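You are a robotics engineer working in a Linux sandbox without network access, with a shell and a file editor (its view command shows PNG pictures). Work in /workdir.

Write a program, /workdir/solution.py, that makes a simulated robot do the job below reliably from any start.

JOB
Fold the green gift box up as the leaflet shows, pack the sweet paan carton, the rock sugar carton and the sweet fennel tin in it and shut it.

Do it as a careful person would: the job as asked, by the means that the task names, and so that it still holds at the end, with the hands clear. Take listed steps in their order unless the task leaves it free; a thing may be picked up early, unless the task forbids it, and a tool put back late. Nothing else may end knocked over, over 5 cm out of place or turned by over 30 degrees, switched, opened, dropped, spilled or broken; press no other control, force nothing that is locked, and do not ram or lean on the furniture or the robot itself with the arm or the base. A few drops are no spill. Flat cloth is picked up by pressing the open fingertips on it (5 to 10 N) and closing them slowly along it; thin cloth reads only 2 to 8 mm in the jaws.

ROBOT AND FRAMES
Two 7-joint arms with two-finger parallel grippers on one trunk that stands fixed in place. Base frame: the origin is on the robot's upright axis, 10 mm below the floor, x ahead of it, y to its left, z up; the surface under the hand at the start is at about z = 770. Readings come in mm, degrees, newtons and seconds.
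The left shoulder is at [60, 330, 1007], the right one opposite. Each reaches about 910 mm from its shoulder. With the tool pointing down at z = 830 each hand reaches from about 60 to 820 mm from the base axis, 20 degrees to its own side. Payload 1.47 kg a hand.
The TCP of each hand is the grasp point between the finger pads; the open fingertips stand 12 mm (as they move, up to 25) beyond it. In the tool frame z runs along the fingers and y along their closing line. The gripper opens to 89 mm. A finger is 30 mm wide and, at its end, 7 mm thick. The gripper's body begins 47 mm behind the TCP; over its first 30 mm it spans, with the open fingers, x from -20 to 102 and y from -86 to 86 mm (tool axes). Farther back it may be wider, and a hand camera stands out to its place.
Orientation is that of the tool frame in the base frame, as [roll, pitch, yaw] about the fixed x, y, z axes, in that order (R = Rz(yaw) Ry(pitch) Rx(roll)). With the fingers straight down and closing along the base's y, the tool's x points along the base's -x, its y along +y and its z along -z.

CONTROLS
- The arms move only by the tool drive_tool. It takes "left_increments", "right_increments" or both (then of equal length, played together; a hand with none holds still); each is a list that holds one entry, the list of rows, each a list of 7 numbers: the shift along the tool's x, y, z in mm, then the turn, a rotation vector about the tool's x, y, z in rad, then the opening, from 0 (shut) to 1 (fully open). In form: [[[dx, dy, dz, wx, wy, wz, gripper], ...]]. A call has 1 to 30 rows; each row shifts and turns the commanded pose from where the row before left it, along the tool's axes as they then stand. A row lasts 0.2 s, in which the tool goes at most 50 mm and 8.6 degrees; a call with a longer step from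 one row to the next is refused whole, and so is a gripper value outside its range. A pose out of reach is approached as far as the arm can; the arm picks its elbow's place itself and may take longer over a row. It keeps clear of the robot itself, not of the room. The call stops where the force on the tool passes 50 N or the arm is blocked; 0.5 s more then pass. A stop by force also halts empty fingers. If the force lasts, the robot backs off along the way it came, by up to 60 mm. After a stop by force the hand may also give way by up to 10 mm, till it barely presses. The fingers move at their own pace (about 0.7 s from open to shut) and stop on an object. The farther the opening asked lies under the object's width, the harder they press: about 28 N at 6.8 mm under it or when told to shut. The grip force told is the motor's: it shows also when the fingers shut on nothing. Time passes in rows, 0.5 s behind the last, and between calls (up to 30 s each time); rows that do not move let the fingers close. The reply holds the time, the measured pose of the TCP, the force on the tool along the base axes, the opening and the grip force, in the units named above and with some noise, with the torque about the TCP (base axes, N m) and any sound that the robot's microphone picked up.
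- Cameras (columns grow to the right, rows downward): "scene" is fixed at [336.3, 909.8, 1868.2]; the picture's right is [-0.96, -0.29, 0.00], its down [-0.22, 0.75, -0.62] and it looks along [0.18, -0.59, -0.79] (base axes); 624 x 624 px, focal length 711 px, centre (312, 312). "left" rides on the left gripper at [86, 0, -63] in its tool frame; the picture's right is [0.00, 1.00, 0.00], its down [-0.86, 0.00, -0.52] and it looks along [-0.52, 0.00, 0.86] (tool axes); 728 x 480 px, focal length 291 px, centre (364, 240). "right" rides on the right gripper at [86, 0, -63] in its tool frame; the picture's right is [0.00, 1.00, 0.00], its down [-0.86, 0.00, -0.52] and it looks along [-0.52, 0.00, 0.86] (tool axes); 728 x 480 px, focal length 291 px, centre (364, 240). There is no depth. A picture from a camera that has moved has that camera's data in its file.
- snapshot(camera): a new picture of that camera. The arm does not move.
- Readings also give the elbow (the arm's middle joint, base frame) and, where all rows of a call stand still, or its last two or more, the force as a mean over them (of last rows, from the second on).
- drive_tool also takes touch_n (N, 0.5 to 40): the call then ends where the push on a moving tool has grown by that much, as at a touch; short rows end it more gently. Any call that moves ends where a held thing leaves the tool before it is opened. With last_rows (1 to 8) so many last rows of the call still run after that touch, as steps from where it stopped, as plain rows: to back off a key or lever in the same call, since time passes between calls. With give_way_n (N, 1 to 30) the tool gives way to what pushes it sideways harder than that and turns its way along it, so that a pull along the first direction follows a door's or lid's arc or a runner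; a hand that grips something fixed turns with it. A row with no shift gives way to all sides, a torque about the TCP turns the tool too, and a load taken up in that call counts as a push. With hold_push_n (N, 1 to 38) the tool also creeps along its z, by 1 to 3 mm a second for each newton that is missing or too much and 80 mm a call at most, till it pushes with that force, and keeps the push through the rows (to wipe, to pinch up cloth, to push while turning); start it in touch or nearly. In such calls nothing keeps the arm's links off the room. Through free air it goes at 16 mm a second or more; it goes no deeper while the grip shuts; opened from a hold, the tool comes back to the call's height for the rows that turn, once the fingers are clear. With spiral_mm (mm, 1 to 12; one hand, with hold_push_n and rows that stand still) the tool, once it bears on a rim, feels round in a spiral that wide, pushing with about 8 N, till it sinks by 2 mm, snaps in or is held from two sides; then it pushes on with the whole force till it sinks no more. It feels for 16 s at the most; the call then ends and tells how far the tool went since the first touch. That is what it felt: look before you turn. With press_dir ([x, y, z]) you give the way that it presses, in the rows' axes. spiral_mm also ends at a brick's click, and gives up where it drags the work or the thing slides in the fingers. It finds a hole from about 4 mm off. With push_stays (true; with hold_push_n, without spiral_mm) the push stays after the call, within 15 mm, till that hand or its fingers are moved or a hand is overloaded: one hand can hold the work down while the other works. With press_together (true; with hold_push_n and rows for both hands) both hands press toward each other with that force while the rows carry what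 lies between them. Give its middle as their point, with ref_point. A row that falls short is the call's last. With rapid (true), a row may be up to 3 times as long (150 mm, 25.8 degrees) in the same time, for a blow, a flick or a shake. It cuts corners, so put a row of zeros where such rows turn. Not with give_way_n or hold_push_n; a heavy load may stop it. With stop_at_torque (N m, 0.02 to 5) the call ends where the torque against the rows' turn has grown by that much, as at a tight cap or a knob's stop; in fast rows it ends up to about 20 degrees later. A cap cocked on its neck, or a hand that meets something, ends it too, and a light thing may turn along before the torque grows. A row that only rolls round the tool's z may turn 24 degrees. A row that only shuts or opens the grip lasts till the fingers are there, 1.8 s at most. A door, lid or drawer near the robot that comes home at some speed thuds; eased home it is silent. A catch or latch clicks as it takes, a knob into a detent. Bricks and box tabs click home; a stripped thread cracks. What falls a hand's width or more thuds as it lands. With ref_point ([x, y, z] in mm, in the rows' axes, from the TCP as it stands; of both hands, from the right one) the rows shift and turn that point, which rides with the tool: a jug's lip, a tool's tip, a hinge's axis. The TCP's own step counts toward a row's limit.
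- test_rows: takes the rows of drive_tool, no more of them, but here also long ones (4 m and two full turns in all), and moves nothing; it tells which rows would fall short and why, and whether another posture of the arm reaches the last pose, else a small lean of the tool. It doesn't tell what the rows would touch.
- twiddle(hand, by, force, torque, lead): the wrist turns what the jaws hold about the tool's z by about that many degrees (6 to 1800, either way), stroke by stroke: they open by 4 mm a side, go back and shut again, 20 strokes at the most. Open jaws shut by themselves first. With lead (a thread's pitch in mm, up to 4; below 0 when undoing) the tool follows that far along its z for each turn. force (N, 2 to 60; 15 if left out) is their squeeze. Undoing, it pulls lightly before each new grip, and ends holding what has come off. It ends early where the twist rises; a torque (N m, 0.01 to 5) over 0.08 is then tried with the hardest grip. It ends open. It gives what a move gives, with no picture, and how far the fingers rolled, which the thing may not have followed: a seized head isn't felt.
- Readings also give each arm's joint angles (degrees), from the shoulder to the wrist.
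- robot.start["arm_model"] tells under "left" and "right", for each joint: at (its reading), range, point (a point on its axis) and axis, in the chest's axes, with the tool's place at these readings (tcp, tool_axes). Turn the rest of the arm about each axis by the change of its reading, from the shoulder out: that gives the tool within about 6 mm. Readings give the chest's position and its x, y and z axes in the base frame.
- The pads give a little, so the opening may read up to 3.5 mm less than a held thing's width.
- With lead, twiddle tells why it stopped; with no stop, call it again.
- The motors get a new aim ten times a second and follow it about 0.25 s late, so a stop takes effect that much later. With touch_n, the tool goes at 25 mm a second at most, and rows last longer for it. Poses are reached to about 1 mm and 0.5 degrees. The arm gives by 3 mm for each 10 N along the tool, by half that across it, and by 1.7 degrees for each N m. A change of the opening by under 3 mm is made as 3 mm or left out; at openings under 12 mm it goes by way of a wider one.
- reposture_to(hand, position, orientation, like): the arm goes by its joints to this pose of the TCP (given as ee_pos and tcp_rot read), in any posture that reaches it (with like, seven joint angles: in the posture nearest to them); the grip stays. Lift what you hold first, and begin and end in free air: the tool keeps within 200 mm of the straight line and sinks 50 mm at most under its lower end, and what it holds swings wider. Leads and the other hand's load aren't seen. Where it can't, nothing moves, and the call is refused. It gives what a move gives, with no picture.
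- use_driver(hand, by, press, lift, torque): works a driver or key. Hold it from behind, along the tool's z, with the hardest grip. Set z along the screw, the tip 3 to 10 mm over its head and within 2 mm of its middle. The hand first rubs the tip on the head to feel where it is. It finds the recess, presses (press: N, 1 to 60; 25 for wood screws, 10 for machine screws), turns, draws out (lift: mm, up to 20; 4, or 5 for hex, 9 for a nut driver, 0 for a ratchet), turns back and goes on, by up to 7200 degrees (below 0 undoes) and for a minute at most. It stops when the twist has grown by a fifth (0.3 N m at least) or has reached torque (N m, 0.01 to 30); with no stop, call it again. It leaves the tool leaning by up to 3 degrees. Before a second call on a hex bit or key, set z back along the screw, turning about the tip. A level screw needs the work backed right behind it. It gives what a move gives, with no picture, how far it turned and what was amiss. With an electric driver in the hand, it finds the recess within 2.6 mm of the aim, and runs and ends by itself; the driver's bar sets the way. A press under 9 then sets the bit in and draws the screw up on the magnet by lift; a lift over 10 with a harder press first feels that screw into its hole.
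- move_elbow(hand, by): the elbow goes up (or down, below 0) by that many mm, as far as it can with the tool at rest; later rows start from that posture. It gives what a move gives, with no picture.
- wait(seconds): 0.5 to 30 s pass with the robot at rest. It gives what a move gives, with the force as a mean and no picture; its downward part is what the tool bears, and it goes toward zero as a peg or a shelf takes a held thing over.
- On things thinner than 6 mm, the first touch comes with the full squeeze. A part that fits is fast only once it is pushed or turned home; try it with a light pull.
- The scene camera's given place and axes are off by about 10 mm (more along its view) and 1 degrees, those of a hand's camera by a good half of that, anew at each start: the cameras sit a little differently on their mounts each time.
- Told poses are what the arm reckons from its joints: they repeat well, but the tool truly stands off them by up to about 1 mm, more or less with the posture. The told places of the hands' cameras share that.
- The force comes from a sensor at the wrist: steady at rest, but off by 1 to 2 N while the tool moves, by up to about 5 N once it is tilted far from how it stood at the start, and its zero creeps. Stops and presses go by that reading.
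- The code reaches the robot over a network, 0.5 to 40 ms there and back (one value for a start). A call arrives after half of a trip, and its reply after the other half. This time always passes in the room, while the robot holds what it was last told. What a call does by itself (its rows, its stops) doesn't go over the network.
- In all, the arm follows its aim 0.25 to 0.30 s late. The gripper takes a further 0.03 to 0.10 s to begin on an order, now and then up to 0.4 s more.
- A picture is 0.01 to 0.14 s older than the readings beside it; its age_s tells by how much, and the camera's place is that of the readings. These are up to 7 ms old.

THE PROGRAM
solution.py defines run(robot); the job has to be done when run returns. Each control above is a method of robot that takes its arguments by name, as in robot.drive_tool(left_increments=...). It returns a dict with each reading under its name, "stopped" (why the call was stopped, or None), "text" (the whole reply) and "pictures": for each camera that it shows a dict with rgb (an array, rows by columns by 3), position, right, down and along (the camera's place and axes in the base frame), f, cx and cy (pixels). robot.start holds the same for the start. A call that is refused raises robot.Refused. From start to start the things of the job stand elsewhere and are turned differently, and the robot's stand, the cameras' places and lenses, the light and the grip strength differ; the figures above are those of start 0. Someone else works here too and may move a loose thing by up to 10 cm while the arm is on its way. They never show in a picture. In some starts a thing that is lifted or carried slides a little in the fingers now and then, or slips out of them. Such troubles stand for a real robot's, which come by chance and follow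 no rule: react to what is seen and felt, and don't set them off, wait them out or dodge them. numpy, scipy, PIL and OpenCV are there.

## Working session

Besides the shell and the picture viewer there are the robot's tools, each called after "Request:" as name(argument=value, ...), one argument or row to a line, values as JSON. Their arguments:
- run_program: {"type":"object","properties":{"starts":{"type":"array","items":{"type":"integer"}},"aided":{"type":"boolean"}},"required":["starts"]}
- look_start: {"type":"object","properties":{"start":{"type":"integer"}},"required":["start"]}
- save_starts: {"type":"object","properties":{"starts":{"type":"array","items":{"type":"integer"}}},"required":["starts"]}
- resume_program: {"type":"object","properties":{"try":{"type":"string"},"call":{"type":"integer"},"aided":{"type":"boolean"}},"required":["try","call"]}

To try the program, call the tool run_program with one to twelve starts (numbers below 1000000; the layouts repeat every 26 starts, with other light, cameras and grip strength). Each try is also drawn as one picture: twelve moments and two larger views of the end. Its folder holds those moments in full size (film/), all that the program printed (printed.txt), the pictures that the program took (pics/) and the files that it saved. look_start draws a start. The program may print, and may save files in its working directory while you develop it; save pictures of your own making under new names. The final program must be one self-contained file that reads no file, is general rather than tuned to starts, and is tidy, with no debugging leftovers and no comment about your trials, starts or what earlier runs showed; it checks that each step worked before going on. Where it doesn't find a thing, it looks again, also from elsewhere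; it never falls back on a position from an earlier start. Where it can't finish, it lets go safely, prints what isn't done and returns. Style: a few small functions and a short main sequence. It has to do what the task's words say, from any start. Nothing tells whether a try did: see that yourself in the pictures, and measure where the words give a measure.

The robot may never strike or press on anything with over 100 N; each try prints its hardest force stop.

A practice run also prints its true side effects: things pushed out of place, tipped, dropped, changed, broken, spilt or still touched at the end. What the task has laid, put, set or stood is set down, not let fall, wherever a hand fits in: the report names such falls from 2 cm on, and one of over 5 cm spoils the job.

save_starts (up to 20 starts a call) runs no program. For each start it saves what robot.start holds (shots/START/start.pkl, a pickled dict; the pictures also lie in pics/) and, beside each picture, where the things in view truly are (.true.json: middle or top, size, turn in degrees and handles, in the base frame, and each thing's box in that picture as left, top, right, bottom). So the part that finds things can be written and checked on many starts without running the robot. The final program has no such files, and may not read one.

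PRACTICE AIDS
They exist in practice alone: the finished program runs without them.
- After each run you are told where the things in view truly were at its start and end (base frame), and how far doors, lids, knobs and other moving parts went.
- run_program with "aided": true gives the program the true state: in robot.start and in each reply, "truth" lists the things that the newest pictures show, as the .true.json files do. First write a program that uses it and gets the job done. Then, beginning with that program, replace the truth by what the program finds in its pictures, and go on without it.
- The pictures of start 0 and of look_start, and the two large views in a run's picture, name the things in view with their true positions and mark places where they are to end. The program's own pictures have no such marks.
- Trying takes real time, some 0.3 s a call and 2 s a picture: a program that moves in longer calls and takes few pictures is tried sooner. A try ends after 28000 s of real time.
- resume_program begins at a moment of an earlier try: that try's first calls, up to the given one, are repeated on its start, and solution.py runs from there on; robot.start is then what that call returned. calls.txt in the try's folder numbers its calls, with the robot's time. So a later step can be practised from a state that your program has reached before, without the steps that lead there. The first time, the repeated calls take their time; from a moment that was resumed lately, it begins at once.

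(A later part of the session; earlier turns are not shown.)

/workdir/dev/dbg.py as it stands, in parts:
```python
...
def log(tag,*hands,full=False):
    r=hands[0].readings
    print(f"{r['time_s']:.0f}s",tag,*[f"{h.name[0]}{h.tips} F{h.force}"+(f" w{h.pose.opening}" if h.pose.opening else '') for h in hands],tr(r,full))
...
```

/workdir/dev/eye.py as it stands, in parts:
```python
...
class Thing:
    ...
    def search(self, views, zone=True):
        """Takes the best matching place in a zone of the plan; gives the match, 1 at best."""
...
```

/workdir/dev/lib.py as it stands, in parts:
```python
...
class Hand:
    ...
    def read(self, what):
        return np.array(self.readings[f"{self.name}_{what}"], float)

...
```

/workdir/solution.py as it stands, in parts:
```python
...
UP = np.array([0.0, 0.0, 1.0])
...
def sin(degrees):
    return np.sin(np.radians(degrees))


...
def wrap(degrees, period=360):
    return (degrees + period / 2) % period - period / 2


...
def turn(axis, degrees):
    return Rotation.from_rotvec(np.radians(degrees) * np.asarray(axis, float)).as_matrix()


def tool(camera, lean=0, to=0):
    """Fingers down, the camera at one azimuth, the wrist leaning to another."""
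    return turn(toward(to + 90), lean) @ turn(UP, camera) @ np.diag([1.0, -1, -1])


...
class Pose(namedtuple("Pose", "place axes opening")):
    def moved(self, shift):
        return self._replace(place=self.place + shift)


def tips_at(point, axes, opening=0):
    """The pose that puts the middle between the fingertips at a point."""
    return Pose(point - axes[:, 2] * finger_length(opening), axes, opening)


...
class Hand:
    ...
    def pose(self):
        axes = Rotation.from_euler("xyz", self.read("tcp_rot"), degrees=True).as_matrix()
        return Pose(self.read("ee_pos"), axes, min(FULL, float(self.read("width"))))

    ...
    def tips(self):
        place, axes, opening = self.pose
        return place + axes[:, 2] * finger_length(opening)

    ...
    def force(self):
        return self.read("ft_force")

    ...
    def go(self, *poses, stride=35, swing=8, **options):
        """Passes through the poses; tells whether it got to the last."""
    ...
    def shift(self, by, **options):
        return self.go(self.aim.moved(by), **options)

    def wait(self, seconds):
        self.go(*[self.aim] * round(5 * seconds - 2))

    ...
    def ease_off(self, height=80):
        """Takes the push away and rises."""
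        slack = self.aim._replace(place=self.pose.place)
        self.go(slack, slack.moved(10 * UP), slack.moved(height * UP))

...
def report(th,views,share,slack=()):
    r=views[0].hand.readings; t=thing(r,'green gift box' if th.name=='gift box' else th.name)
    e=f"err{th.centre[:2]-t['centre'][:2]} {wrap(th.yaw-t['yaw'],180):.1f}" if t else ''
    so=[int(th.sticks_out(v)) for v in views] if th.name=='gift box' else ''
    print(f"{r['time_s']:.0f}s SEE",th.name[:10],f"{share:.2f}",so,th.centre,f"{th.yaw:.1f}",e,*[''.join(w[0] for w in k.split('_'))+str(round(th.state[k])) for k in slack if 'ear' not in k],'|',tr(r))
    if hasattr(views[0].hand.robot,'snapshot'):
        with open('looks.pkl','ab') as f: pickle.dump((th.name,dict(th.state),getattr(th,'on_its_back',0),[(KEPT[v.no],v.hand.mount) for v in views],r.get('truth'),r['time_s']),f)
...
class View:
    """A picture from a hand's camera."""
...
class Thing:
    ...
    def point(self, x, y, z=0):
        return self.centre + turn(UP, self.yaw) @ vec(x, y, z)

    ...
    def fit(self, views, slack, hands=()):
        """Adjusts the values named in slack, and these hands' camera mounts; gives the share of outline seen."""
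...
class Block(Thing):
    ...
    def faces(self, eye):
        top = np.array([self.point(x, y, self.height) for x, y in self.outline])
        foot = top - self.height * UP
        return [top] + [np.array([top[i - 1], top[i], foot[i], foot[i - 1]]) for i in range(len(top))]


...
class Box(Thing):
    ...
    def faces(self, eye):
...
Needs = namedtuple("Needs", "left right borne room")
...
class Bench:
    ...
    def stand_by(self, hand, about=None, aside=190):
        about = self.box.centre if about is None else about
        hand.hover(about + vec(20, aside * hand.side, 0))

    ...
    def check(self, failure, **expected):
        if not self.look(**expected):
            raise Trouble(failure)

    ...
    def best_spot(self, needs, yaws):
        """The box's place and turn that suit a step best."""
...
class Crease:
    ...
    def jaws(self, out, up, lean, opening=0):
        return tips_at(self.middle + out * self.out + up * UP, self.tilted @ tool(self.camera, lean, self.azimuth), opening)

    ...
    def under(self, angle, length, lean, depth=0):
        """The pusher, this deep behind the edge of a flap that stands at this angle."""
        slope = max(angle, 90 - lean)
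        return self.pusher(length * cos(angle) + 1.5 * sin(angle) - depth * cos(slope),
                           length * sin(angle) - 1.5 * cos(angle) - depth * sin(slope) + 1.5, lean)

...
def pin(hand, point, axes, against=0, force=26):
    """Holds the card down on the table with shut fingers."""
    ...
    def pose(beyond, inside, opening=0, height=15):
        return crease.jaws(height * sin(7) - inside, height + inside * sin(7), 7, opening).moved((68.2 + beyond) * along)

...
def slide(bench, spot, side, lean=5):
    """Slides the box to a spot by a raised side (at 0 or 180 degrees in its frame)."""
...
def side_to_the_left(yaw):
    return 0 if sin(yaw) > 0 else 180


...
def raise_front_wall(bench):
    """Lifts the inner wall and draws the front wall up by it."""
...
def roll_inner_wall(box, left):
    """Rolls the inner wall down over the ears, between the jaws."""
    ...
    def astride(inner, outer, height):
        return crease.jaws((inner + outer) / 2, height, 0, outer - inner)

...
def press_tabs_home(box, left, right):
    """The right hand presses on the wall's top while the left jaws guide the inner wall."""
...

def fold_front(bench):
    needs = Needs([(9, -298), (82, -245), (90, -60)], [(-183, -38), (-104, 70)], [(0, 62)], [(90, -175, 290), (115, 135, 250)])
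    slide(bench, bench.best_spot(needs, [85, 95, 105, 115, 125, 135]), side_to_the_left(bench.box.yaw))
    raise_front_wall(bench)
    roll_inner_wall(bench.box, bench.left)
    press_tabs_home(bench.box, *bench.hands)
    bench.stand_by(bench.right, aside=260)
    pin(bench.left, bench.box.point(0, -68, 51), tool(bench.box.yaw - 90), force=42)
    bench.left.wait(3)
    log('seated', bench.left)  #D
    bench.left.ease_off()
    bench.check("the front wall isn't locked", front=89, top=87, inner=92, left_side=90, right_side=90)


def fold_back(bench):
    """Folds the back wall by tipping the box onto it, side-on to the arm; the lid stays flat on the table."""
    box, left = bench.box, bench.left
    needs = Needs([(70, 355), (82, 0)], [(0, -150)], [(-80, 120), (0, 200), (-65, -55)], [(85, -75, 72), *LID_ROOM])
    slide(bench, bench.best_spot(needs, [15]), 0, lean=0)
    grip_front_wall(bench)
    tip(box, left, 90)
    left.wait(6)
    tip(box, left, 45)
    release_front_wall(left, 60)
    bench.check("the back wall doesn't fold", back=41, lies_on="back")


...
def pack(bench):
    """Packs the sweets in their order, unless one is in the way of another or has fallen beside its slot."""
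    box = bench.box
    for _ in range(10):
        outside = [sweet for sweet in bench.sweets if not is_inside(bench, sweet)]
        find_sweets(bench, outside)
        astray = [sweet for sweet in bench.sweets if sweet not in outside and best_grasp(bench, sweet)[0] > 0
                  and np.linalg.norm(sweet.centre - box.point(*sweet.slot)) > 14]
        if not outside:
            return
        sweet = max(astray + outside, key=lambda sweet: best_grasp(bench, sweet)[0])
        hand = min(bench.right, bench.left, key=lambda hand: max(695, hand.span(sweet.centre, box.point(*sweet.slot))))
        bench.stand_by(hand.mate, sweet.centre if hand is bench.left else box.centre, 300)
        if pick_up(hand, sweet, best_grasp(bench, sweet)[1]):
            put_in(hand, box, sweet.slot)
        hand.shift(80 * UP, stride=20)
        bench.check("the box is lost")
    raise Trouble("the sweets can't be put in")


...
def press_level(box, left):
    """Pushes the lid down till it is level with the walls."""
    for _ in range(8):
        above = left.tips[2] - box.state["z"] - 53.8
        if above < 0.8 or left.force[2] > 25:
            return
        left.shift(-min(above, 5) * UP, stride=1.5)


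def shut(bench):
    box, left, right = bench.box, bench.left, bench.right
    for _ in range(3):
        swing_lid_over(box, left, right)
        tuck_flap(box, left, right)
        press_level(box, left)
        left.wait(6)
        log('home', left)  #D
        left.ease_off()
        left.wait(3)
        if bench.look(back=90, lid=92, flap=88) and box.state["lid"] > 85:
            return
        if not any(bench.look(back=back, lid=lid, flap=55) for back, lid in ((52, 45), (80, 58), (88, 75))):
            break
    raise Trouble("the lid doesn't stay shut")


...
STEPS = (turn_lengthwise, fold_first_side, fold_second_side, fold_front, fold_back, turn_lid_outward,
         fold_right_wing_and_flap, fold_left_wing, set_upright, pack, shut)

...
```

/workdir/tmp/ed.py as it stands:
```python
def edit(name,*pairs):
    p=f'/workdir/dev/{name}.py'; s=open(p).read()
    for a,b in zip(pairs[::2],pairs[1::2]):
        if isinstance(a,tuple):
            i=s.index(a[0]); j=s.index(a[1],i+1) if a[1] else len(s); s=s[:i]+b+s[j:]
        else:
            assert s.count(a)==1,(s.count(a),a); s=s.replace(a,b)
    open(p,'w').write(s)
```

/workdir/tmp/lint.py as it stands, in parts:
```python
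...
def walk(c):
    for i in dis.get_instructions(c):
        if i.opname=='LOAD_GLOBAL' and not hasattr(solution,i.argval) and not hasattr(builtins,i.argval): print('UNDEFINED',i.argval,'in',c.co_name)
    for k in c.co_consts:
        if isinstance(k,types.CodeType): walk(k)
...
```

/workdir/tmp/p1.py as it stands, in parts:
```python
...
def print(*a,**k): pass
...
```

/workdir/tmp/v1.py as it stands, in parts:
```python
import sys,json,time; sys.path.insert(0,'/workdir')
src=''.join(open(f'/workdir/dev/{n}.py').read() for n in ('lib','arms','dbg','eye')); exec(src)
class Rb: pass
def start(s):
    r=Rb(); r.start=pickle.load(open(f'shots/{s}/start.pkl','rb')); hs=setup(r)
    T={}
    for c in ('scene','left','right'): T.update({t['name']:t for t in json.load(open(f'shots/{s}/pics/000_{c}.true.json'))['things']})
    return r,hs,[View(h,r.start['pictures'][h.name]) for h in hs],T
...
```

```bash
cd /workdir; ./sm 61 | grep -v "^    tucked" | cut -c1-165 | head -70; echo; grep -h -E "s in l" runs/061_*/log.txt | sed 's/  */ /g' | grep -o -E "F\[[^]]*\] r" | tr '\n' ' '
```

```text
##### 061_start54
 12s SEE 1.00 [0, 0] [553.9 247.5 766.4] 182.6 err[1.9 3.5] -0.4 | [552, 244, 764] y-177 t0
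fold_front  !! ['stopped in row 3 (left hand): the held thing left the tool; the commanded pose is now the measured one'] 327.7 [-0.3, -0.4, 0.2] [-0.7, 0.0, 3.7]
fold_front  !! ['stopped in row 3 (left hand): the held thing left the tool; the commanded pose is now the measured one'] 339.5 [-0.4, 0.0, -0.4] [-1.8, 0.6, 4.0]
id_outward 443s SEE 0.89 [0, 0] [601.7 166.9 762.] 45.1 err[13.7 -13.1] 0.1 f87 t89 i92 b42 l0 rs92 ls91 | Fwall:89 [588, 180, 812] y45 t42 in:92 top:88
g_and_flap 499s SEE 0.90 [0, 0] [601.2 169.1 762.] 46.0 err[13.2 -12.9] 0.0 f86 t89 i92 b42 l1 f48 rs90 rw90 ls89 | flap:46
_left_wing 534s SEE 0.76 [0, 0] [601.3 169.1 762.] 46.0 err[13.3 -12.9] -0.0 f86 t89 i92 b42 l1 f47 rs90 rw90 ls89 lw91 |
##### 061_start58
fold_front  !! ['stopped in row 3 (left hand): the held thing left the tool; the commanded pose is now the measured one'] 268.7 [0.0, 0.0, 0.9] [-1.3, -0.8, 3.1]
fold_front  !! ['heard: click, click', 'stopped in row 3 (left hand): the held thing left the tool; the commanded pose is now the measured one']
id_outward 381s SEE 0.98 [0, 0] [710.4 142.7 751.5] 54.9 err[16.4 -11.3] -0.1 f89 t89 i92 b44 l1 rs91 ls90 | Fwall:89 [694, 154, 801] y55 t42 in:91 top:88
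g_and_flap 440s SEE 0.98 [0, 0] [709.7 143.4 751.5] 55.3 err[15.7 -10.6] 0.3 f88 t89 i92 b43 l1 f48 rs92 rw91 ls89 | flap:47
_left_wing 475s SEE 0.83 [0, 0] [709.6 143.2 751.5] 55.2 err[15.6 -10.8] 0.2 f88 t89 i92 b43 l1 f47 rs92 rw91 ls89 lw90 |
##### 061_start62
 12s SEE 1.00 [0, 0] [584.5 127. 757.6] 4.6 err[-0.5 -5.] 0.6 | [585, 132, 756] y4 t0
id_outward 435s SEE 0.98 [0, 0] [719.7 148.5 753.8] 54.8 err[15.7 -9.5] -0.2 f84 t89 i92 b43 l1 rs89 ls89 | Fwall:89 [704, 158, 804] y55 t42 top:90
g_and_flap 492s SEE 0.98 [0, 0] [719.3 149.4 753.8] 55.4 err[15.3 -9.6] 0.4 f84 t89 i92 b43 l1 f47 rs89 rw88 ls89 | [704, 159, 804] y55 t42 flap:47
_left_wing 526s SEE 0.91 [0, 0] [718.8 149.2 753.8] 55.3 err[15.8 -9.8] 0.3 f84 t89 i92 b43 l1 f46 rs87 rw88 ls89 lw91 | [703, 159, 804] y55 t42
pack low 592s SEE rock sugar 0.00 [525.5 -168.7 761.8] 217.3 err[-68.5 2.3] -89.7 |
pack low 636s SEE sweet fenn 0.56 [596.6 -249.1 761.8] 336.3 err[-2.4 0.9] 29.3 |
##### 061_start63
 11s SEE 1.00 [0, 0] [598.8 247.1 763.3] 232.5 err[3.8 -3.9] 0.5 | [595, 251, 765] y-128 t0
id_outward 406s SEE 0.91 [0, 0] [580.4 172.6 762.4] 45.2 err[14.4 -12.4] 0.2 f89 t89 i92 b43 l0 rs93 ls92 | Fwall:89 [566, 185, 813] y45 t42 top:90
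g_and_flap 462s SEE 0.90 [0, 0] [579.9 174. 762.4] 45.7 err[14.9 -12.] 0.7 f89 t89 i92 b42 l0 f47 rs93 rw92 ls92 | flap:48
_left_wing 500s SEE 0.88 [0, 0] [580.9 174.3 762.4] 45.8 err[15.9 -11.7] 0.8 f89 t89 i92 b42 l0 f45 rs93 rw93 ls92 lw92 |
##### 061_start65
 12s SEE 1.00 [0, 0] [558.9 258.7 775.6] 292.1 err[-1.1 2.7] 0.1 | [560, 256, 771] y-68 t0
fold_front 240s SEE 0.90 [0, 0] [439.8 230.5 769.7] 115.0 err[2.8 -0.5] 0.0 b0 l1 rs81 ls84 | [437, 231, 771] y115 t0
fold_front  !! ['stopped in row 11 (left hand): the held thing left the tool; the commanded pose is now the measured one'] 278.9 [-0.5, 0.3, 1.5] [0.0, 0.5, 2.3]
fold_front  !! ['stopped in row 3 (left hand): the held thing left the tool; the commanded pose is now the measured one'] 292.6 [0.3, 1.3, 0.3] [-1.0, 0.0, 2.5]
fold_front 311s press l[498.8 258.8 820.4] F[0.1 1. 6.] Fwall:89 [437, 232, 771] y115 t0 top:89
id_outward 397s SEE 0.91 [0, 0] [549.1 205.9 769.7] 44.7 err[14.1 -13.1] -0.3 f87 t88 i92 b42 l1 rs91 ls93 | Fwall:89 [535, 219, 817] y45 t41 top:86
g_and_flap 453s SEE 0.91 [0, 0] [548. 205.8 769.7] 44.9 err[13. -13.2] -0.1 f87 t88 i92 b41 l1 f47 rs89 rw89 ls94 | [535, 219, 817] y45 t40 flap:48
_left_wing 489s SEE 0.85 [7, 0] [548. 206.4 769.7] 44.9 err[13. -12.6] -0.1 f87 t88 i92 b41 l1 f45 rs89 rw90 ls95 lw90 | [535, 219, 817] y45 t40
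##### 061_start66
fold_front  !! ['stopped in row 11 (left hand): the held thing left the tool; the commanded pose is now the measured one'] 265.5 [1.4, -1.3, 1.2] [1.0, -0.3, 1.4]
fold_front  !! ['heard: click, click', 'stopped in row 3 (left hand): the held thing left the tool; the commanded pose is now the measured one']
id_outward 397s SEE 0.95 [0, 0] [667.9 176.3 767.9] 55.6 err[15.9 -9.7] 0.6 f89 t91 i94 b41 l-1 rs93 ls92 | Fwall:89 RBear:90 [652, 186, 816] y55 t41 top:89
g_and_flap 450s SEE 0.95 [0, 0] [667.3 177.6 767.9] 55.9 err[15.3 -8.4] 0.9 f88 t91 i94 b40 l0 f47 rs93 rw90 ls92 | flap:47
_left_wing 484s SEE 0.82 [0, 0] [667.6 177.6 767.9] 56.0 err[15.6 -8.4] 1.0 f87 t92 i95 b41 l0 f46 rs94 rw91 ls92 lw90 |
pack  !! ['stopped in row 3 (right hand): the held thing left the tool; the commanded pose is now the measured one'] 522.6 [0.6, 0.4, 1.3] [0.3, -0.3, 0.1]
##### 061_start70
fold_front  !! ['stopped in row 11 (left hand): the held thing left the tool; the commanded pose is now the measured one'] 238.1 [-1.8, -0.8, 1.5] [0.1, -0.4, 3.6]
id_outward 351s SEE 0.95 [0, 0] [637.2 209.3 759.7] 55.0 err[16.2 -10.7] -0.0 f92 t89 i92 b42 l0 rs92 ls90 | Fwall:89 [621, 220, 808] y55 t41 top:86
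g_and_flap 403s SEE 0.95 [0, 0] [635.9 211.1 759.7] 55.8 err[15.9 -9.9] 0.8 f92 t89 i92 b41 l0 f47 rs92 rw90 ls91 | flap:48
_left_wing 439s SEE 0.83 [0, 0] [636.3 210.7 759.7] 55.7 err[16.3 -10.3] 0.7 f92 t89 i92 b42 l0 f46 rs92 rw91 ls90 lw89 |
##### 061_start72
fold_front  !! ['stopped in row 11 (left hand): the held thing left the tool; the commanded pose is now the measured one'] 279.9 [-0.9, -1.0, 1.7] [-0.4, -0.4, 2.4]
id_outward 390s SEE 0.98 [0, 0] [658.5 169.4 763.9] 54.7 err[16.5 -11.6] -0.3 f87 t89 i92 b43 l0 rs92 ls90 | Fwall:89 [642, 181, 814] y55 t42 top:85
g_and_flap 446s SEE 0.97 [0, 0] [657.5 170. 763.9] 54.9 err[15.5 -11.] -0.1 f88 t89 i92 b42 l1 f47 rs91 rw90 ls90 | flap:47
_left_wing 481s SEE 0.86 [0, 0] [657. 170. 763.9] 54.8 err[15. -11.] -0.2 f88 t89 i92 b42 l1 f47 rs90 rw91 ls90 lw89 |
##### 061_start75
 11s SEE 1.00 [0, 0] [613.3 376.4 761.2] 28.2 err[-4.7 -4.6] -0.8 | [618, 381, 761] y29 t0
fold_front  !! ['stopped in row 3 (left hand): the held thing left the tool; the commanded pose is now the measured one'] 322.9 [-0.8, -0.1, 0.8] [-0.4, 0.3, 1.3]
fold_front  !! ['heard: click, click', 'stopped in row 3 (left hand): the held thing left the tool; the commanded pose is now the measured one']
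fold_front  !! ['stopped in row 4 (right hand): the arm was blocked (hand on something outside); the commanded pose is now the measured one'] 330.6 [-1.2, 0.9, 0.9] 
id_outward 433s SEE 0.96 [0, 0] [675.5 252.4 759.3] -295.2 err[16.5 -8.6] -0.2 f87 t89 i92 b43 l0 rs91 ls91 | Fwall:89 [659, 261, 809] y65 t42 top:88
g_and_flap 487s SEE 0.97 [0, 0] [675.3 253. 759.3] -294.8 err[16.3 -8.] 0.2 f87 t89 i92 b42 l0 f48 rs91 rw90 ls90 |
_left_wing 521s SEE 0.92 [0, 0] [674.6 253. 759.3] -295.0 err[15.6 -8.] 0.0 f87 t89 i92 b42 l0 f47 rs91 rw90 ls90 lw91 |
##### 061_start83
id_outward 388s SEE 0.91 [0, 0] [668.7 144.1 769.1] 45.0 err[13.7 -12.9] -0.0 f86 t89 i92 b43 l0 rs91 ls91 | Fwall:89 [655, 157, 819] y45 t42 top:90
g_and_flap 444s SEE 0.90 [0, 0] [668.7 144.7 769.1] 45.2 err[13.7 -12.3] 0.2 f86 t89 i92 b42 l0 f47 rs91 rw90 ls91 | flap:47
_left_wing 481s SEE 0.88 [0, 0] [668.5 144.8 769.1] 45.0 err[13.5 -12.2] 0.0 f86 t89 i92 b42 l0 f46 rs91 rw91 ls92 lw90 |

F[-6.7 4.9 9. ] r F[-4.5 4.2 9.9] r F[-5.6 4.8 14.2] r F[-0.1 1.3 2.7] r F[-4.3 6. 11.7] r F[-5. 6.5 12.7] r F[1.7 4.3 9.9] r F[-2.4 4.5 6.8] r F[-5. 4.8 10.4] r F[-4.6 4.3 11. ] r F[-4.7 5.2 12.9] r 
```

```bash
cd /workdir && sed -i "s/'fold_back','fold_wings_and_flap'/'','fold_back','turn_lid_outward','fold_right_wing_and_flap','fold_left_wing'/" sm; for s in 54 65; do W=150 ./lg 61 $s "s lifted" 16 | sed 's/the commanded pose is now the measured one//' | sed '/== fold_back/,$d'; echo; done; grep -c "s pressed" runs/061_*/log.txt runs/056_*/log.txt | sed 's/runs.//; s/.log.txt//' | tr '\n' ' '
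```

```text
312s lifted l[603.5 252. 800.1] F[5.3 2.8 2.8] Fwall:6 [465, 176, 764] y116 t0 in:28 top:18
314s L l[586.9 244.3 805.] F[3. -1. 1.5] Fwall:3 [464, 176, 764] y116 t0 in:58 top:19
318s up l[499.9 205.2 830.1] F[0.4 -0.7 2.2] Fwall:84 in:67 top:18
323s rolled l[514.2 219.9 806.3] F[-10.2 -0.3 23.] w35.5 r[444.4 166.9 768.5] F[-3.3 -0.6 24.] Fwall:89 RFear:89 Rside:82 [465, 176, 764] y116 t0 in:1
326s deep l[511.7 216.5 787.9] F[-14.2 -7.1 20.8] w34.7 Lside:86 RFear:90 Rside:86 [466, 177, 764] y115 t0 in:112 top:42
 !! ['stopped in row 3 (left hand): the held thing left the tool; '] 327.7 [-0.3, -0.4, 0.2] [-0.7, 0.0, 3.7
329s shut l[519.3 223.3 779.8] F[0.8 0.8 1.2] w9.1 Fwall:91 Lside:88 Rside:88 in:122 top:58
 !! ['stopped in row 3 (left hand): the held thing left the tool; '] 339.5 [-0.4, 0.0, -0.4] [-1.8, 0.6, 4.0
 !! ['heard: click, click']
345s pressed l[518.4 223.2 779.] F[1.5 1.5 -1.8] w9.6 r[544.5 159.6 814.5] F[1.9 -3.2 35.1] Fwall:90 Lside:89 Rside:89 [465, 177, 764] y115 t0 in:89 t
361s pin l[525.7 203.6 813.6] F[-3.1 5.2 39.] Lside:90 Rside:90 in:88 top:92
364s seated l[525.7 203.5 813.6] F[-3.1 4.8 38.8] 
369s SEE 0.97 [0, 0] [464.8 177.4 762.] 115.0 err[-0.2 0.4] 0.0 f90 t88 i92 b-1 l3 rs90 ls90 | Fwall:89 top:91

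264s lifted l[576.2 307.5 805.6] F[5.7 2.3 3.5] Fwall:5 [437, 232, 771] y115 t0 in:27 top:21
265s L l[561.2 299.4 810.8] F[3.4 1.3 3.2] Fwall:3 in:52 top:23
270s up l[473.9 259.8 837.2] F[1.5 -0.2 2.9] Fwall:85 in:63 top:22
275s rolled l[489.5 275.7 810.8] F[-7.7 1.6 24.9] w35.1 r[419.1 223.1 775.4] F[-3.2 -2.1 23.7] Fwall:89 LFear:90 RFear:89 Rside:83 in:106 top:25
 !! ['stopped in row 11 (left hand): the held thing left the tool; '] 278.9 [-0.5, 0.3, 1.5] [0.0, 0.5, 2.3]
279s deep l[489.3 275.7 786.4] F[-0.5 0.3 1.5] w29.6 Lside:87 RFear:90 Rside:87 [441, 233, 771] y115 t0 in:112 top:43
282s shut l[492.6 277.4 786.2] F[2.3 3.1 0.3] w9.1 Fwall:91 Lside:88 Rside:88 [438, 232, 771] y115 t0 in:122 top:57
 !! ['stopped in row 3 (left hand): the held thing left the tool; '] 292.6 [0.3, 1.3, 0.3] [-1.0, 0.0, 2.5]
 !! ['heard: click, click']
297s pressed l[491.4 276.9 786.4] F[1.5 2.1 0.3] w9.7 r[519. 212.2 821.9] F[6.6 -1.4 32.] Fwall:90 Lside:89 Rside:89 [437, 232, 771] y114 t0 in:90 top
311s press l[498.8 258.8 820.4] F[0.1 1. 6.] Fwall:89 [437, 232, 771] y115 t0 top:89
[-54.9 13.5 65. 131.6 -18. 44.1 47.6] [-1.4 -0.1 -3.1]
313s pin l[498.7 258.7 819.6] F[-4.7 5.4 35.4] Fwall:90 in:89 top:91
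316s seated l[498.9 258.4 819.6] F[-3.8 4.7 34.5] 
321s SEE 0.99 [0, 0] [438.1 232. 769.7] 114.5 err[2.1 0.] -0.5 f89 t87 i92 b1 l0 rs89 ls89 | Fwall:89 [436, 232, 771] y115 t0 top:90

061_start54:1 061_start58:1 061_start62:1 061_start63:1 061_start65:1 061_start66:1 061_start70:1 061_start72:1 061_start75:1 061_start83:1 056_start43:2 056_start47:2 056_start48:1 056_start50:1 056_start51:1 056_start52:1 056_start53:2 056_start55:1 056_start57:0 056_start61:1 
```

```bash
cd /workdir && python3 - <<'E'
import glob,re
for f in sorted(glob.glob('runs/06[01]_*/log.txt')):
    s=re.sub(r' +',' ',open(f).read()).replace('[ ','[')
    h=re.search(r's home l\[\S+ \S+ (\S+?) ?\] (F\[.*?\]) (.*)',s); last=s.strip().split('\n'); e=[l for l in last if 'SEE gift' in l][-1]
    z=float(re.search(r'\] \[\S+ \S+ (\S+?) ?\]',e)[1])
    tops=[]
    for part in s.split('== ')[4:]:
        t=re.findall(r'top:(\d+)',part); tops.append(t[-1] if t else '-')
    print(f[5:16],round(float(h[1])-z,1),h[2],re.findall(r'lid:\d+',h[3]),re.findall(r'lid:\d+',e),'tops',*tops)
E
```

```text
060_start50 54.1 F[0.3 0.7 2.2] ['lid:91'] ['lid:92'] tops
061_start54 53.0 F[-2.5 0.6 0.6] ['lid:93'] ['lid:94'] tops 91 89 88 - - 86 - -
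061_start58 52.6 F[-0.7 1. -0.2] ['lid:95'] [] tops 92 90 88 - - 86 - -
061_start62 54.0 F[-0.6 -0.7 1.6] ['lid:93'] [] tops 94 92 90 - - 89 - 89
061_start63 54.2 F[-0.6 0.8 0.8] ['lid:92'] ['lid:94'] tops 93 92 90 - - 89 - -
061_start65 54.4 F[0. 2.4 2.9] ['lid:91'] ['lid:92'] tops 90 88 86 - - 85 - -
061_start66 53.7 F[5.3 0. 1.2] ['lid:93'] ['lid:94'] tops 92 90 89 - - 88 - -
061_start70 53.5 F[-0.8 1. 2.6] ['lid:93'] [] tops 90 87 86 - - 84 - -
061_start72 53.9 F[-0.6 0.3 1.7] ['lid:92'] ['lid:93'] tops 89 86 85 - - 83 - -
061_start75 54.5 F[-1.2 0.2 1.8] ['lid:93'] [] tops 92 90 88 - - 86 - -
061_start83 54.1 F[0.4 0.8 2.6] ['lid:92'] ['lid:93'] tops 94 92 90 - - 89 - -
```

```bash
cd /workdir/tmp && python3 - <<'E'
from ed import edit
edit('job',
('def fold_front(bench):','def fold_back('),
'''def seat_inner_wall(bench):
    """Presses straight down on the double wall, so that its top lies level and its tabs sit deep."""
    box, left = bench.box, bench.left
    bench.stand_by(bench.right, aside=280)
    pin(left, box.point(0, -68, 51), tool(50 + wrap(box.yaw + 40, 180)), force=42)
    left.wait(3)
    log('seated', left)  #D
    left.ease_off(160)
    bench.check("the front wall isn't locked", front=89, top=87, inner=92, left_side=90, right_side=90)


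def fold_front(bench):
    needs = Needs([(9, -298), (82, -245), (90, -60)], [(-183, -38), (-104, 70)], [(0, 62)],
                  [(90, -175, 290), (115, 135, 250)])
    slide(bench, bench.best_spot(needs, [85, 95, 105, 115, 125, 135]), side_to_the_left(bench.box.yaw))
    raise_front_wall(bench)
    roll_inner_wall(bench.box, bench.left)
    press_tabs_home(bench.box, *bench.hands)
    seat_inner_wall(bench)


''',
('    for _ in range(8):\n        above','def shut('),
'''    for _ in range(10):
        above = left.tips[2] - box.state["z"] - 54.5
        if above < 0.8 or left.force[2] > 25:
            return
        left.shift(-min(0.7 * above, 4) * UP, stride=1.5)


''')
edit('main','set_upright, pack','set_upright, seat_inner_wall, pack')
E
cd ..; ./mk final; wc solution.py; awk 'length>120 {print FILENAME": "FNR": "length": "$0}' solution.py; grep -n -E "pickle|ARMS|RESUME|truth|open\(|log\(|SEEN|report\(|keep\(|#D" solution.py; python3 - <<'E'
import ast,re,collections
s=open('/workdir/solution.py').read(); t=ast.parse(s)
for n in ast.walk(t):
    if isinstance(n,(ast.FunctionDef,ast.ClassDef)):
        if len(re.findall(r'\b'+n.name+r'\b',s))<2: print('unused',n.name)
    if isinstance(n,ast.FunctionDef):
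        st={x.id for x in ast.walk(n) if isinstance(x,ast.Name) and isinstance(x.ctx,ast.Store)}|{a.arg for a in n.args.args}
        ld={x.id for x in ast.walk(n) if isinstance(x,ast.Name) and isinstance(x.ctx,ast.Load)}
        if st-ld-{'_','self'}: print(n.name,st-ld-{'_','self'})
        if n.end_lineno-n.lineno>24: print('long',n.name,n.end_lineno-n.lineno)
for n in t.body:
    if isinstance(n,ast.Assign):
        for x in ast.walk(n.targets[0]):
            if isinstance(x,ast.Name) and len(re.findall(r'\b'+x.id+r'\b',s))<2: print('unused',x.id)
print(re.findall(r'\n\n\n\n+[^\n]*',s), re.findall(r'[^\n]\n\n(?:def|class|# -)[^\n]*',s))
E
```

```text
 1218  6591 54480 solution.py
solution.py: 272: 126:         self.clear = (down < 0.12) | (abs(right) > opening / 200 + down - 0.03) | (abs(right) < opening / 260) & (down < 0.65)
solution.py: 435: 122:                 (f"{name}_front_ear", side, -90, 68.2, [(84, -68.2), (129, -68.2), (129, -108), (119, -127), (84, -127)]),
solution.py: 585: 121:             if board.search(views + [View(hand, hand.robot.start["pictures"][hand.name]) for hand in bench.hands]) > 0.5:
solution.py: 632: 124:         return tips_at(self.middle + out * self.out + up * UP, self.tilted @ tool(self.camera, lean, self.azimuth), opening)
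solution.py: 688: 123:     hand.go(crease.under(38, length + 3, 15), crease.under(22, length + 5, 20), crease.pusher(length + 4, 6, 25), stride=8)
solution.py: 717: 121:         return crease.jaws(height * sin(7) - inside, height + inside * sin(7), 7, opening).moved((68.2 + beyond) * along)
solution.py: 754: 124:     left.go(*[Pose(pivot + turn(UP, a) @ (place - pivot), turn(UP, a) @ axes, 0) for a in np.linspace(0, by, 12)], stride=8)
solution.py: 880: 123:         needs = Needs([(135, 53), (-135, 53)], [(0, 53 - 250 * cos(box.yaw))], [(175, 53), (-175, 53)], [(130, -185, 300)])
solution.py: 926: 121:     left.go(*[astride(*p) for p in ((-26, 16, 64), (-31, 16, 54), (-31, 12, 46), (-29, 10, 38), (-25, 8, 29))], stride=3)
284:        shade = np.log(self.hsv[..., 2] + 0.2)
find_things {'share'}
unused run
faces {'eye'}
[] ['y\n\ndef vec(*values):', 's\n\nclass Hand:', 'g\n\nclass Crease:', 'x\n\ndef drag(bench, spot):', 'g\n\ndef find_sweets(bench, missing):']
```

```bash
cd /workdir/tmp && python3 - <<'E'
from ed import edit
edit('eye',
'''        opening = hand.pose.opening
        self.clear = (down < 0.12) | (abs(right) > opening / 200 + down - 0.03) | (abs(right) < opening / 260) & (down < 0.65)
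''','''        beside_jaws = (down < 0.12) | (abs(right) > hand.pose.opening / 200 + down - 0.03)
        self.clear = beside_jaws | (abs(right) < hand.pose.opening / 260) & (down < 0.65)
''',
'''(f"{name}_back_ear", side, 90, 68.2, [(84''','''(f"{name}_back_ear", side, 90, 68.2,
                 [(84''',
'''(f"{name}_front_ear", side, -90, 68.2, [(84''','''(f"{name}_front_ear", side, -90, 68.2,
                 [(84''',
'''CELL = 4.0
''','''CELL = 4.0    # mesh of the plan, a grid of places on the table
''',
'''    def faces(self, eye):
        frames = {}''','''    def faces(self, eye):
        """The corners of each panel, on the face that is turned to the eye."""
        frames = {}''',
'''    def faces(self, eye):
        top =''','''    def faces(self, _eye):
        top =''')
edit('bench',
('''            if board.search(views + [View(hand, hand.robot''','''                bench.edge = near'''),
'''            if board.search(views + first_views) > 0.5:
                board.fit(views, {"x": 20, "y": 20, "yaw": 8})
                report(board, views, 1)  #D
''',
'''            board.state["z"] = box.state["z"]
''','''            board.state["z"] = box.state["z"]
            first_views = [View(hand, bench.robot.start["pictures"][hand.name]) for hand in bench.hands]
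''',
'''        readings = dict(robot.start)
''','''        self.robot, readings = robot, dict(robot.start)
''')
edit('main','bench.left.robot.Refused','bench.robot.Refused')
edit('job',
'''        return tips_at(self.middle + out * self.out + up * UP, self.tilted @ tool(self.camera, lean, self.azimuth), opening)
''','''        """The fingertips so far out from the crease and above it, the wrist leaning outward."""
        axes = self.tilted @ tool(self.camera, lean, self.azimuth)
        return tips_at(self.middle + out * self.out + up * UP, axes, opening)
''',
'crease.under(22, length + 5, 20), crease.pusher','crease.under(22, length + 5, 20),\n            crease.pusher',
'''        return crease.jaws(height * sin(7) - inside, height + inside * sin(7), 7, opening).moved((68.2 + beyond) * along)
''','''        jaws = crease.jaws(height * sin(7) - inside, height + inside * sin(7), 7, opening)
        return jaws.moved((68.2 + beyond) * along)
''',
'''    left.go(*[Pose(pivot + turn(UP, a) @ (place - pivot), turn(UP, a) @ axes, 0) for a in np.linspace(0, by, 12)], stride=8)
''','''    turns = [turn(UP, angle) for angle in np.linspace(0, by, 12)]
    left.go(*[Pose(pivot + spin @ (place - pivot), spin @ axes, 0) for spin in turns], stride=8)
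''',
'[(175, 53), (-175, 53)], [(130','[(175, 53), (-175, 53)],\n                      [(130',
'''    left.go(*[astride(*p) for p in ((-26, 16, 64), (-31, 16, 54), (-31, 12, 46), (-29, 10, 38), (-25, 8, 29))], stride=3)
''','''    left.go(astride(-26, 16, 64), astride(-31, 16, 54), astride(-31, 12, 46), astride(-29, 10, 38),
            astride(-25, 8, 29), stride=3)
''')
E
cd ..; python3 - <<'E'
import re
for n in ('lib','job','bench','eye','main'):
    p=f'dev/{n}.py'; s=open(p).read(); s=re.sub(r'(# -{20,} [^\n]*\n)\n(def |class )',r'\1\n\n\2',s); open(p,'w').write(s)
E
./mk final; awk 'length>120' solution.py; python3 -c "import solution"; mkdir -p keep/062; cp dev/{lib,eye,bench,job,main}.py solution.py keep/062
```

```text
(no output)
```

Request:
run_program(
  starts=[108,111,112,116,119,120,123,127,130,131],
)

```text
start 108: the program ran to its end; ended at 655 s after 342 calls; force stops 0; side effects: none; picture: runs/062_start108/film.png
truly, at the start (base frame, mm): green gift box middle [539.0, 257.0, 767.0], turned -111.0 degrees; sweet paan carton middle [548.0, -78.0, 784.0], turned 9.0 degrees; green gift box inside top [541.0, 256.0, 769.0], turned -111.0 degrees; rock sugar carton middle [546.0, -161.0, 784.0], turned 9.0 degrees; sweet fennel tin middle [651.0, -135.0, 784.0], turned 9.0 degrees; green gift box right front ear middle [410.0, 194.0, 767.0], turned to -0.0 degrees (shut 90.0, open 0.0); green gift box wall top middle [424.0, 302.0, 767.0], turned to -0.0 degrees (shut 90.0, open 0.0); green gift box front wall middle [450.0, 292.0, 767.0], turned to -0.0 degrees (shut 90.0, open 0.0); green gift box inner wall middle [398.0, 312.0, 767.0], turned to 0.0 degrees (shut 90.0, open 0.0); green gift box right side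 middle [500.0, 158.0, 767.0], turned to -0.0 degrees (shut 90.0, open 0.0); green gift box left front ear middle [487.0, 391.0, 767.0], turned to -0.0 degrees (shut 90.0, open 0.0); green gift box left side middle [578.0, 356.0, 767.0], turned to -0.0 degrees (shut 90.0, open 0.0); green gift box right back ear middle [590.0, 123.0, 767.0], turned to 0.0 degrees (shut 90.0, open 0.0); green gift box back wall middle [629.0, 222.0, 767.0], turned to -0.0 degrees (shut 90.0, open 0.0); green gift box left back ear middle [667.0, 321.0, 767.0], turned to 0.0 degrees (shut 90.0, open 0.0); sweets board middle [589.0, -112.0, 770.0], turned 9.0 degrees
truly, at the end (base frame, mm): green gift box inside top [481.0, 147.0, 769.0], turned 10.0 degrees; green gift box wall top middle [493.0, 78.0, 816.0], turned to 91.3 degrees (shut 90.0, open 0.0); green gift box front wall middle [493.0, 75.0, 792.0], turned to 89.4 degrees (shut 90.0, open 0.0); green gift box lid flap middle [491.0, 86.0, 796.0], turned to 86.9 degrees (shut 90.0, open 0.0); green gift box inner wall middle [492.0, 82.0, 792.0], turned to 87.9 degrees (shut 90.0, open 0.0); green gift box back wall middle [469.0, 217.0, 792.0], turned to 87.4 degrees (shut 90.0, open 0.0); green gift box right front ear middle [544.0, 87.0, 792.0], turned to 89.6 degrees (shut 90.0, open 0.0); green gift box lid middle [480.0, 153.0, 816.0], turned to 92.7 degrees (shut 90.0, open 0.0); sweets board middle [589.0, -112.0, 770.0], turned 9.0 degrees; green gift box left lid wing middle [404.0, 136.0, 797.0], turned to 89.5 degrees (shut 90.0, open 0.0); green gift box left side middle [401.0, 132.0, 792.0], turned to 89.5 degrees (shut 90.0, open 0.0); green gift box right lid wing middle [557.0, 163.0, 797.0], turned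 to 88.6 degrees (shut 90.0, open 0.0); green gift box right side middle [561.0, 160.0, 792.0], turned to 89.9 degrees (shut 90.0, open 0.0); steel cup of fennel seeds middle [787.0, -103.0, 786.0], turned -92.0 degrees; fresh betel leaf middle [751.0, 603.0, 770.0], its own corners [[725.0, 547.0, 770.0], [783.0, 551.0, 770.0], [757.0, 668.0, 770.0], [753.0, 668.0, 770.0]], 100% lying open; steel cup of cardamom pods middle [819.0, -190.0, 786.0], turned -92.0 degrees
truly, parts that move: green gift box right front ear turns from 90 (shut) to 0 (open) degrees: -0 at the start, -35.1 to 169.5 on the way, 89.6 at the end; green gift box wall top turns from 90 (shut) to 0 (open) degrees: -0 at the start, -0 to 92.9 on the way, 91.3 at the end; green gift box front wall turns from 90 (shut) to 0 (open) degrees: -0 at the start, -0 to 90.6 on the way, 89.4 at the end; green gift box inner wall turns from 90 (shut) to 0 (open) degrees: 0 at the start, 0 to 122.1 on the way, 87.9 at the end; green gift box right side turns from 90 (shut) to 0 (open) degrees: -0 at the start, -0 to 148.5 on the way, 89.9 at the end; green gift box left front ear turns from 90 (shut) to 0 (open) degrees: -0 at the start, -28 to 167.1 on the way, 89.6 at the end; green gift box left side turns from 90 (shut) to 0 (open) degrees: -0 at the start, -0 to 146.9 on the way, 89.5 at the end; green gift box right back ear turns from 90 (shut) to 0 (open) degrees: 0 at the start, -35 to 167.8 on the way, 89.4 at the end
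The gift box is folded, packed and shut.

start 111: the program ran to its end; ended at 640 s after 341 calls; force stops 0; side effects: none; picture: runs/062_start111/film.png
truly, at the start (base frame, mm): green gift box middle [542.0, 253.0, 761.0], turned 58.0 degrees; sweet paan carton middle [498.0, -138.0, 778.0], turned -138.0 degrees; green gift box inside top [540.0, 254.0, 763.0], turned 58.0 degrees; rock sugar carton middle [454.0, -67.0, 778.0], turned -138.0 degrees; sweet fennel tin middle [380.0, -147.0, 778.0], turned -138.0 degrees; green gift box left back ear middle [405.0, 213.0, 761.0], turned to 0.0 degrees (shut 90.0, open 0.0); green gift box left lid wing middle [330.0, 271.0, 761.0], turned to 0.0 degrees (shut 90.0, open 0.0); green gift box back wall middle [460.0, 303.0, 761.0], turned to -0.0 degrees (shut 90.0, open 0.0); green gift box left side middle [486.0, 162.0, 761.0], turned to -0.0 degrees (shut 90.0, open 0.0); green gift box lid middle [383.0, 351.0, 761.0], turned to -0.0 degrees (shut 90.0, open 0.0); green gift box lid flap middle [309.0, 396.0, 761.0], turned to 0.0 degrees (shut 90.0, open 0.0); green gift box right back ear middle [516.0, 393.0, 761.0], turned to 0.0 degrees (shut 90.0, open 0.0); green gift box left front ear middle [569.0, 111.0, 761.0], turned to -0.0 degrees (shut 90.0, open 0.0); sweets board middle [445.0, -132.0, 764.0], turned -138.0 degrees; green gift box right lid wing middle [430.0, 434.0, 761.0], turned to 0.0 degrees (shut 90.0, open 0.0); green gift box front wall middle [624.0, 202.0, 761.0], turned to -0.0 degrees (shut 90.0, open 0.0)
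truly, at the end (base frame, mm): green gift box inside top [475.0, 149.0, 763.0], turned 10.0 degrees; green gift box wall top middle [487.0, 80.0, 810.0], turned to 91.0 degrees (shut 90.0, open 0.0); green gift box front wall middle [488.0, 77.0, 786.0], turned to 89.4 degrees (shut 90.0, open 0.0); green gift box lid flap middle [486.0, 88.0, 788.0], turned to 87.2 degrees (shut 90.0, open 0.0); green gift box inner wall middle [487.0, 84.0, 786.0], turned to 88.2 degrees (shut 90.0, open 0.0); green gift box back wall middle [462.0, 218.0, 786.0], turned to 88.1 degrees (shut 90.0, open 0.0); green gift box right front ear middle [539.0, 89.0, 786.0], turned to 89.6 degrees (shut 90.0, open 0.0); sweets board middle [445.0, -132.0, 764.0], turned -138.0 degrees; green gift box lid middle [474.0, 154.0, 809.0], turned to 92.6 degrees (shut 90.0, open 0.0); green gift box left lid wing middle [399.0, 137.0, 791.0], turned to 90.1 degrees (shut 90.0, open 0.0); green gift box left side middle [395.0, 133.0, 786.0], turned to 89.3 degrees (shut 90.0, open 0.0); green gift box right lid wing middle [551.0, 165.0, 791.0], turned to 89.0 degrees (shut 90.0, open 0.0); green gift box right side middle [555.0, 162.0, 786.0], turned to 89.8 degrees (shut 90.0, open 0.0); steel cup of fennel seeds middle [731.0, -131.0, 780.0], turned -94.0 degrees; fresh betel leaf middle [721.0, 576.0, 764.0], its own corners [[693.0, 521.0, 764.0], [751.0, 523.0, 764.0], [729.0, 641.0, 764.0], [726.0, 641.0, 764.0]], 100% lying open; steel cup of cardamom pods middle [760.0, -218.0, 780.0], turned -94.0 degrees
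truly, parts that move: green gift box left back ear turns from 90 (shut) to 0 (open) degrees: 0 at the start, -32.6 to 168.4 on the way, 89.4 at the end; green gift box left lid wing turns from 90 (shut) to 0 (open) degrees: 0 at the start, 0 to 162 on the way, 90.1 at the end; green gift box back wall turns from 90 (shut) to 0 (open) degrees: -0 at the start, -0.7 to 90.5 on the way, 88.1 at the end; green gift box left side turns from 90 (shut) to 0 (open) degrees: -0 at the start, -0 to 148 on the way, 89.3 at the end; green gift box lid turns from 90 (shut) to 0 (open) degrees: -0 at the start, -0.3 to 92.6 on the way, 92.6 at the end; green gift box lid flap turns from 90 (shut) to 0 (open) degrees: 0 at the start, 0 to 104 on the way, 87.2 at the end; green gift box right back ear turns from 90 (shut) to 0 (open) degrees: 0 at the start, -27.9 to 166.8 on the way, 90 at the end; green gift box left front ear turns from 90 (shut) to 0 (open) degrees: -0 at the start, -32.7 to 167 on the way, 89.6 at the end
The gift box is folded, packed and shut.

start 112: the program ran to its end; ended at 649 s after 335 calls; force stops 0; side effects: none; picture: runs/062_start112/film.png
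truly, at the start (base frame, mm): green gift box middle [594.0, 138.0, 756.0], turned 28.0 degrees; sweet paan carton middle [519.0, -241.0, 773.0], turned -174.0 degrees; green gift box inside top [593.0, 140.0, 758.0], turned 28.0 degrees; rock sugar carton middle [525.0, -158.0, 773.0], turned -174.0 degrees; sweet fennel tin middle [419.0, -179.0, 773.0], turned -174.0 degrees; green gift box back wall middle [549.0, 223.0, 756.0], turned to -0.0 degrees (shut 90.0, open 0.0); green gift box lid middle [506.0, 304.0, 756.0], turned to 0.0 degrees (shut 90.0, open 0.0); green gift box left lid wing middle [420.0, 261.0, 756.0], turned to 0.0 degrees (shut 90.0, open 0.0); green gift box left back ear middle [456.0, 173.0, 756.0], turned to 0.0 degrees (shut 90.0, open 0.0); green gift box lid flap middle [465.0, 380.0, 756.0], turned to 0.0 degrees (shut 90.0, open 0.0); green gift box right lid wing middle [589.0, 351.0, 756.0], turned to 0.0 degrees (shut 90.0, open 0.0); green gift box right back ear middle [643.0, 273.0, 756.0], turned to 0.0 degrees (shut 90.0, open 0.0); green gift box left side middle [500.0, 88.0, 756.0], turned to -0.0 degrees (shut 90.0, open 0.0); sweets board middle [480.0, -204.0, 759.0], turned -174.0 degrees; green gift box right side middle [688.0, 188.0, 756.0], turned to -0.0 degrees (shut 90.0, open 0.0); green gift box front wall middle [639.0, 53.0, 756.0], turned to -0.0 degrees (shut 90.0, open 0.0)
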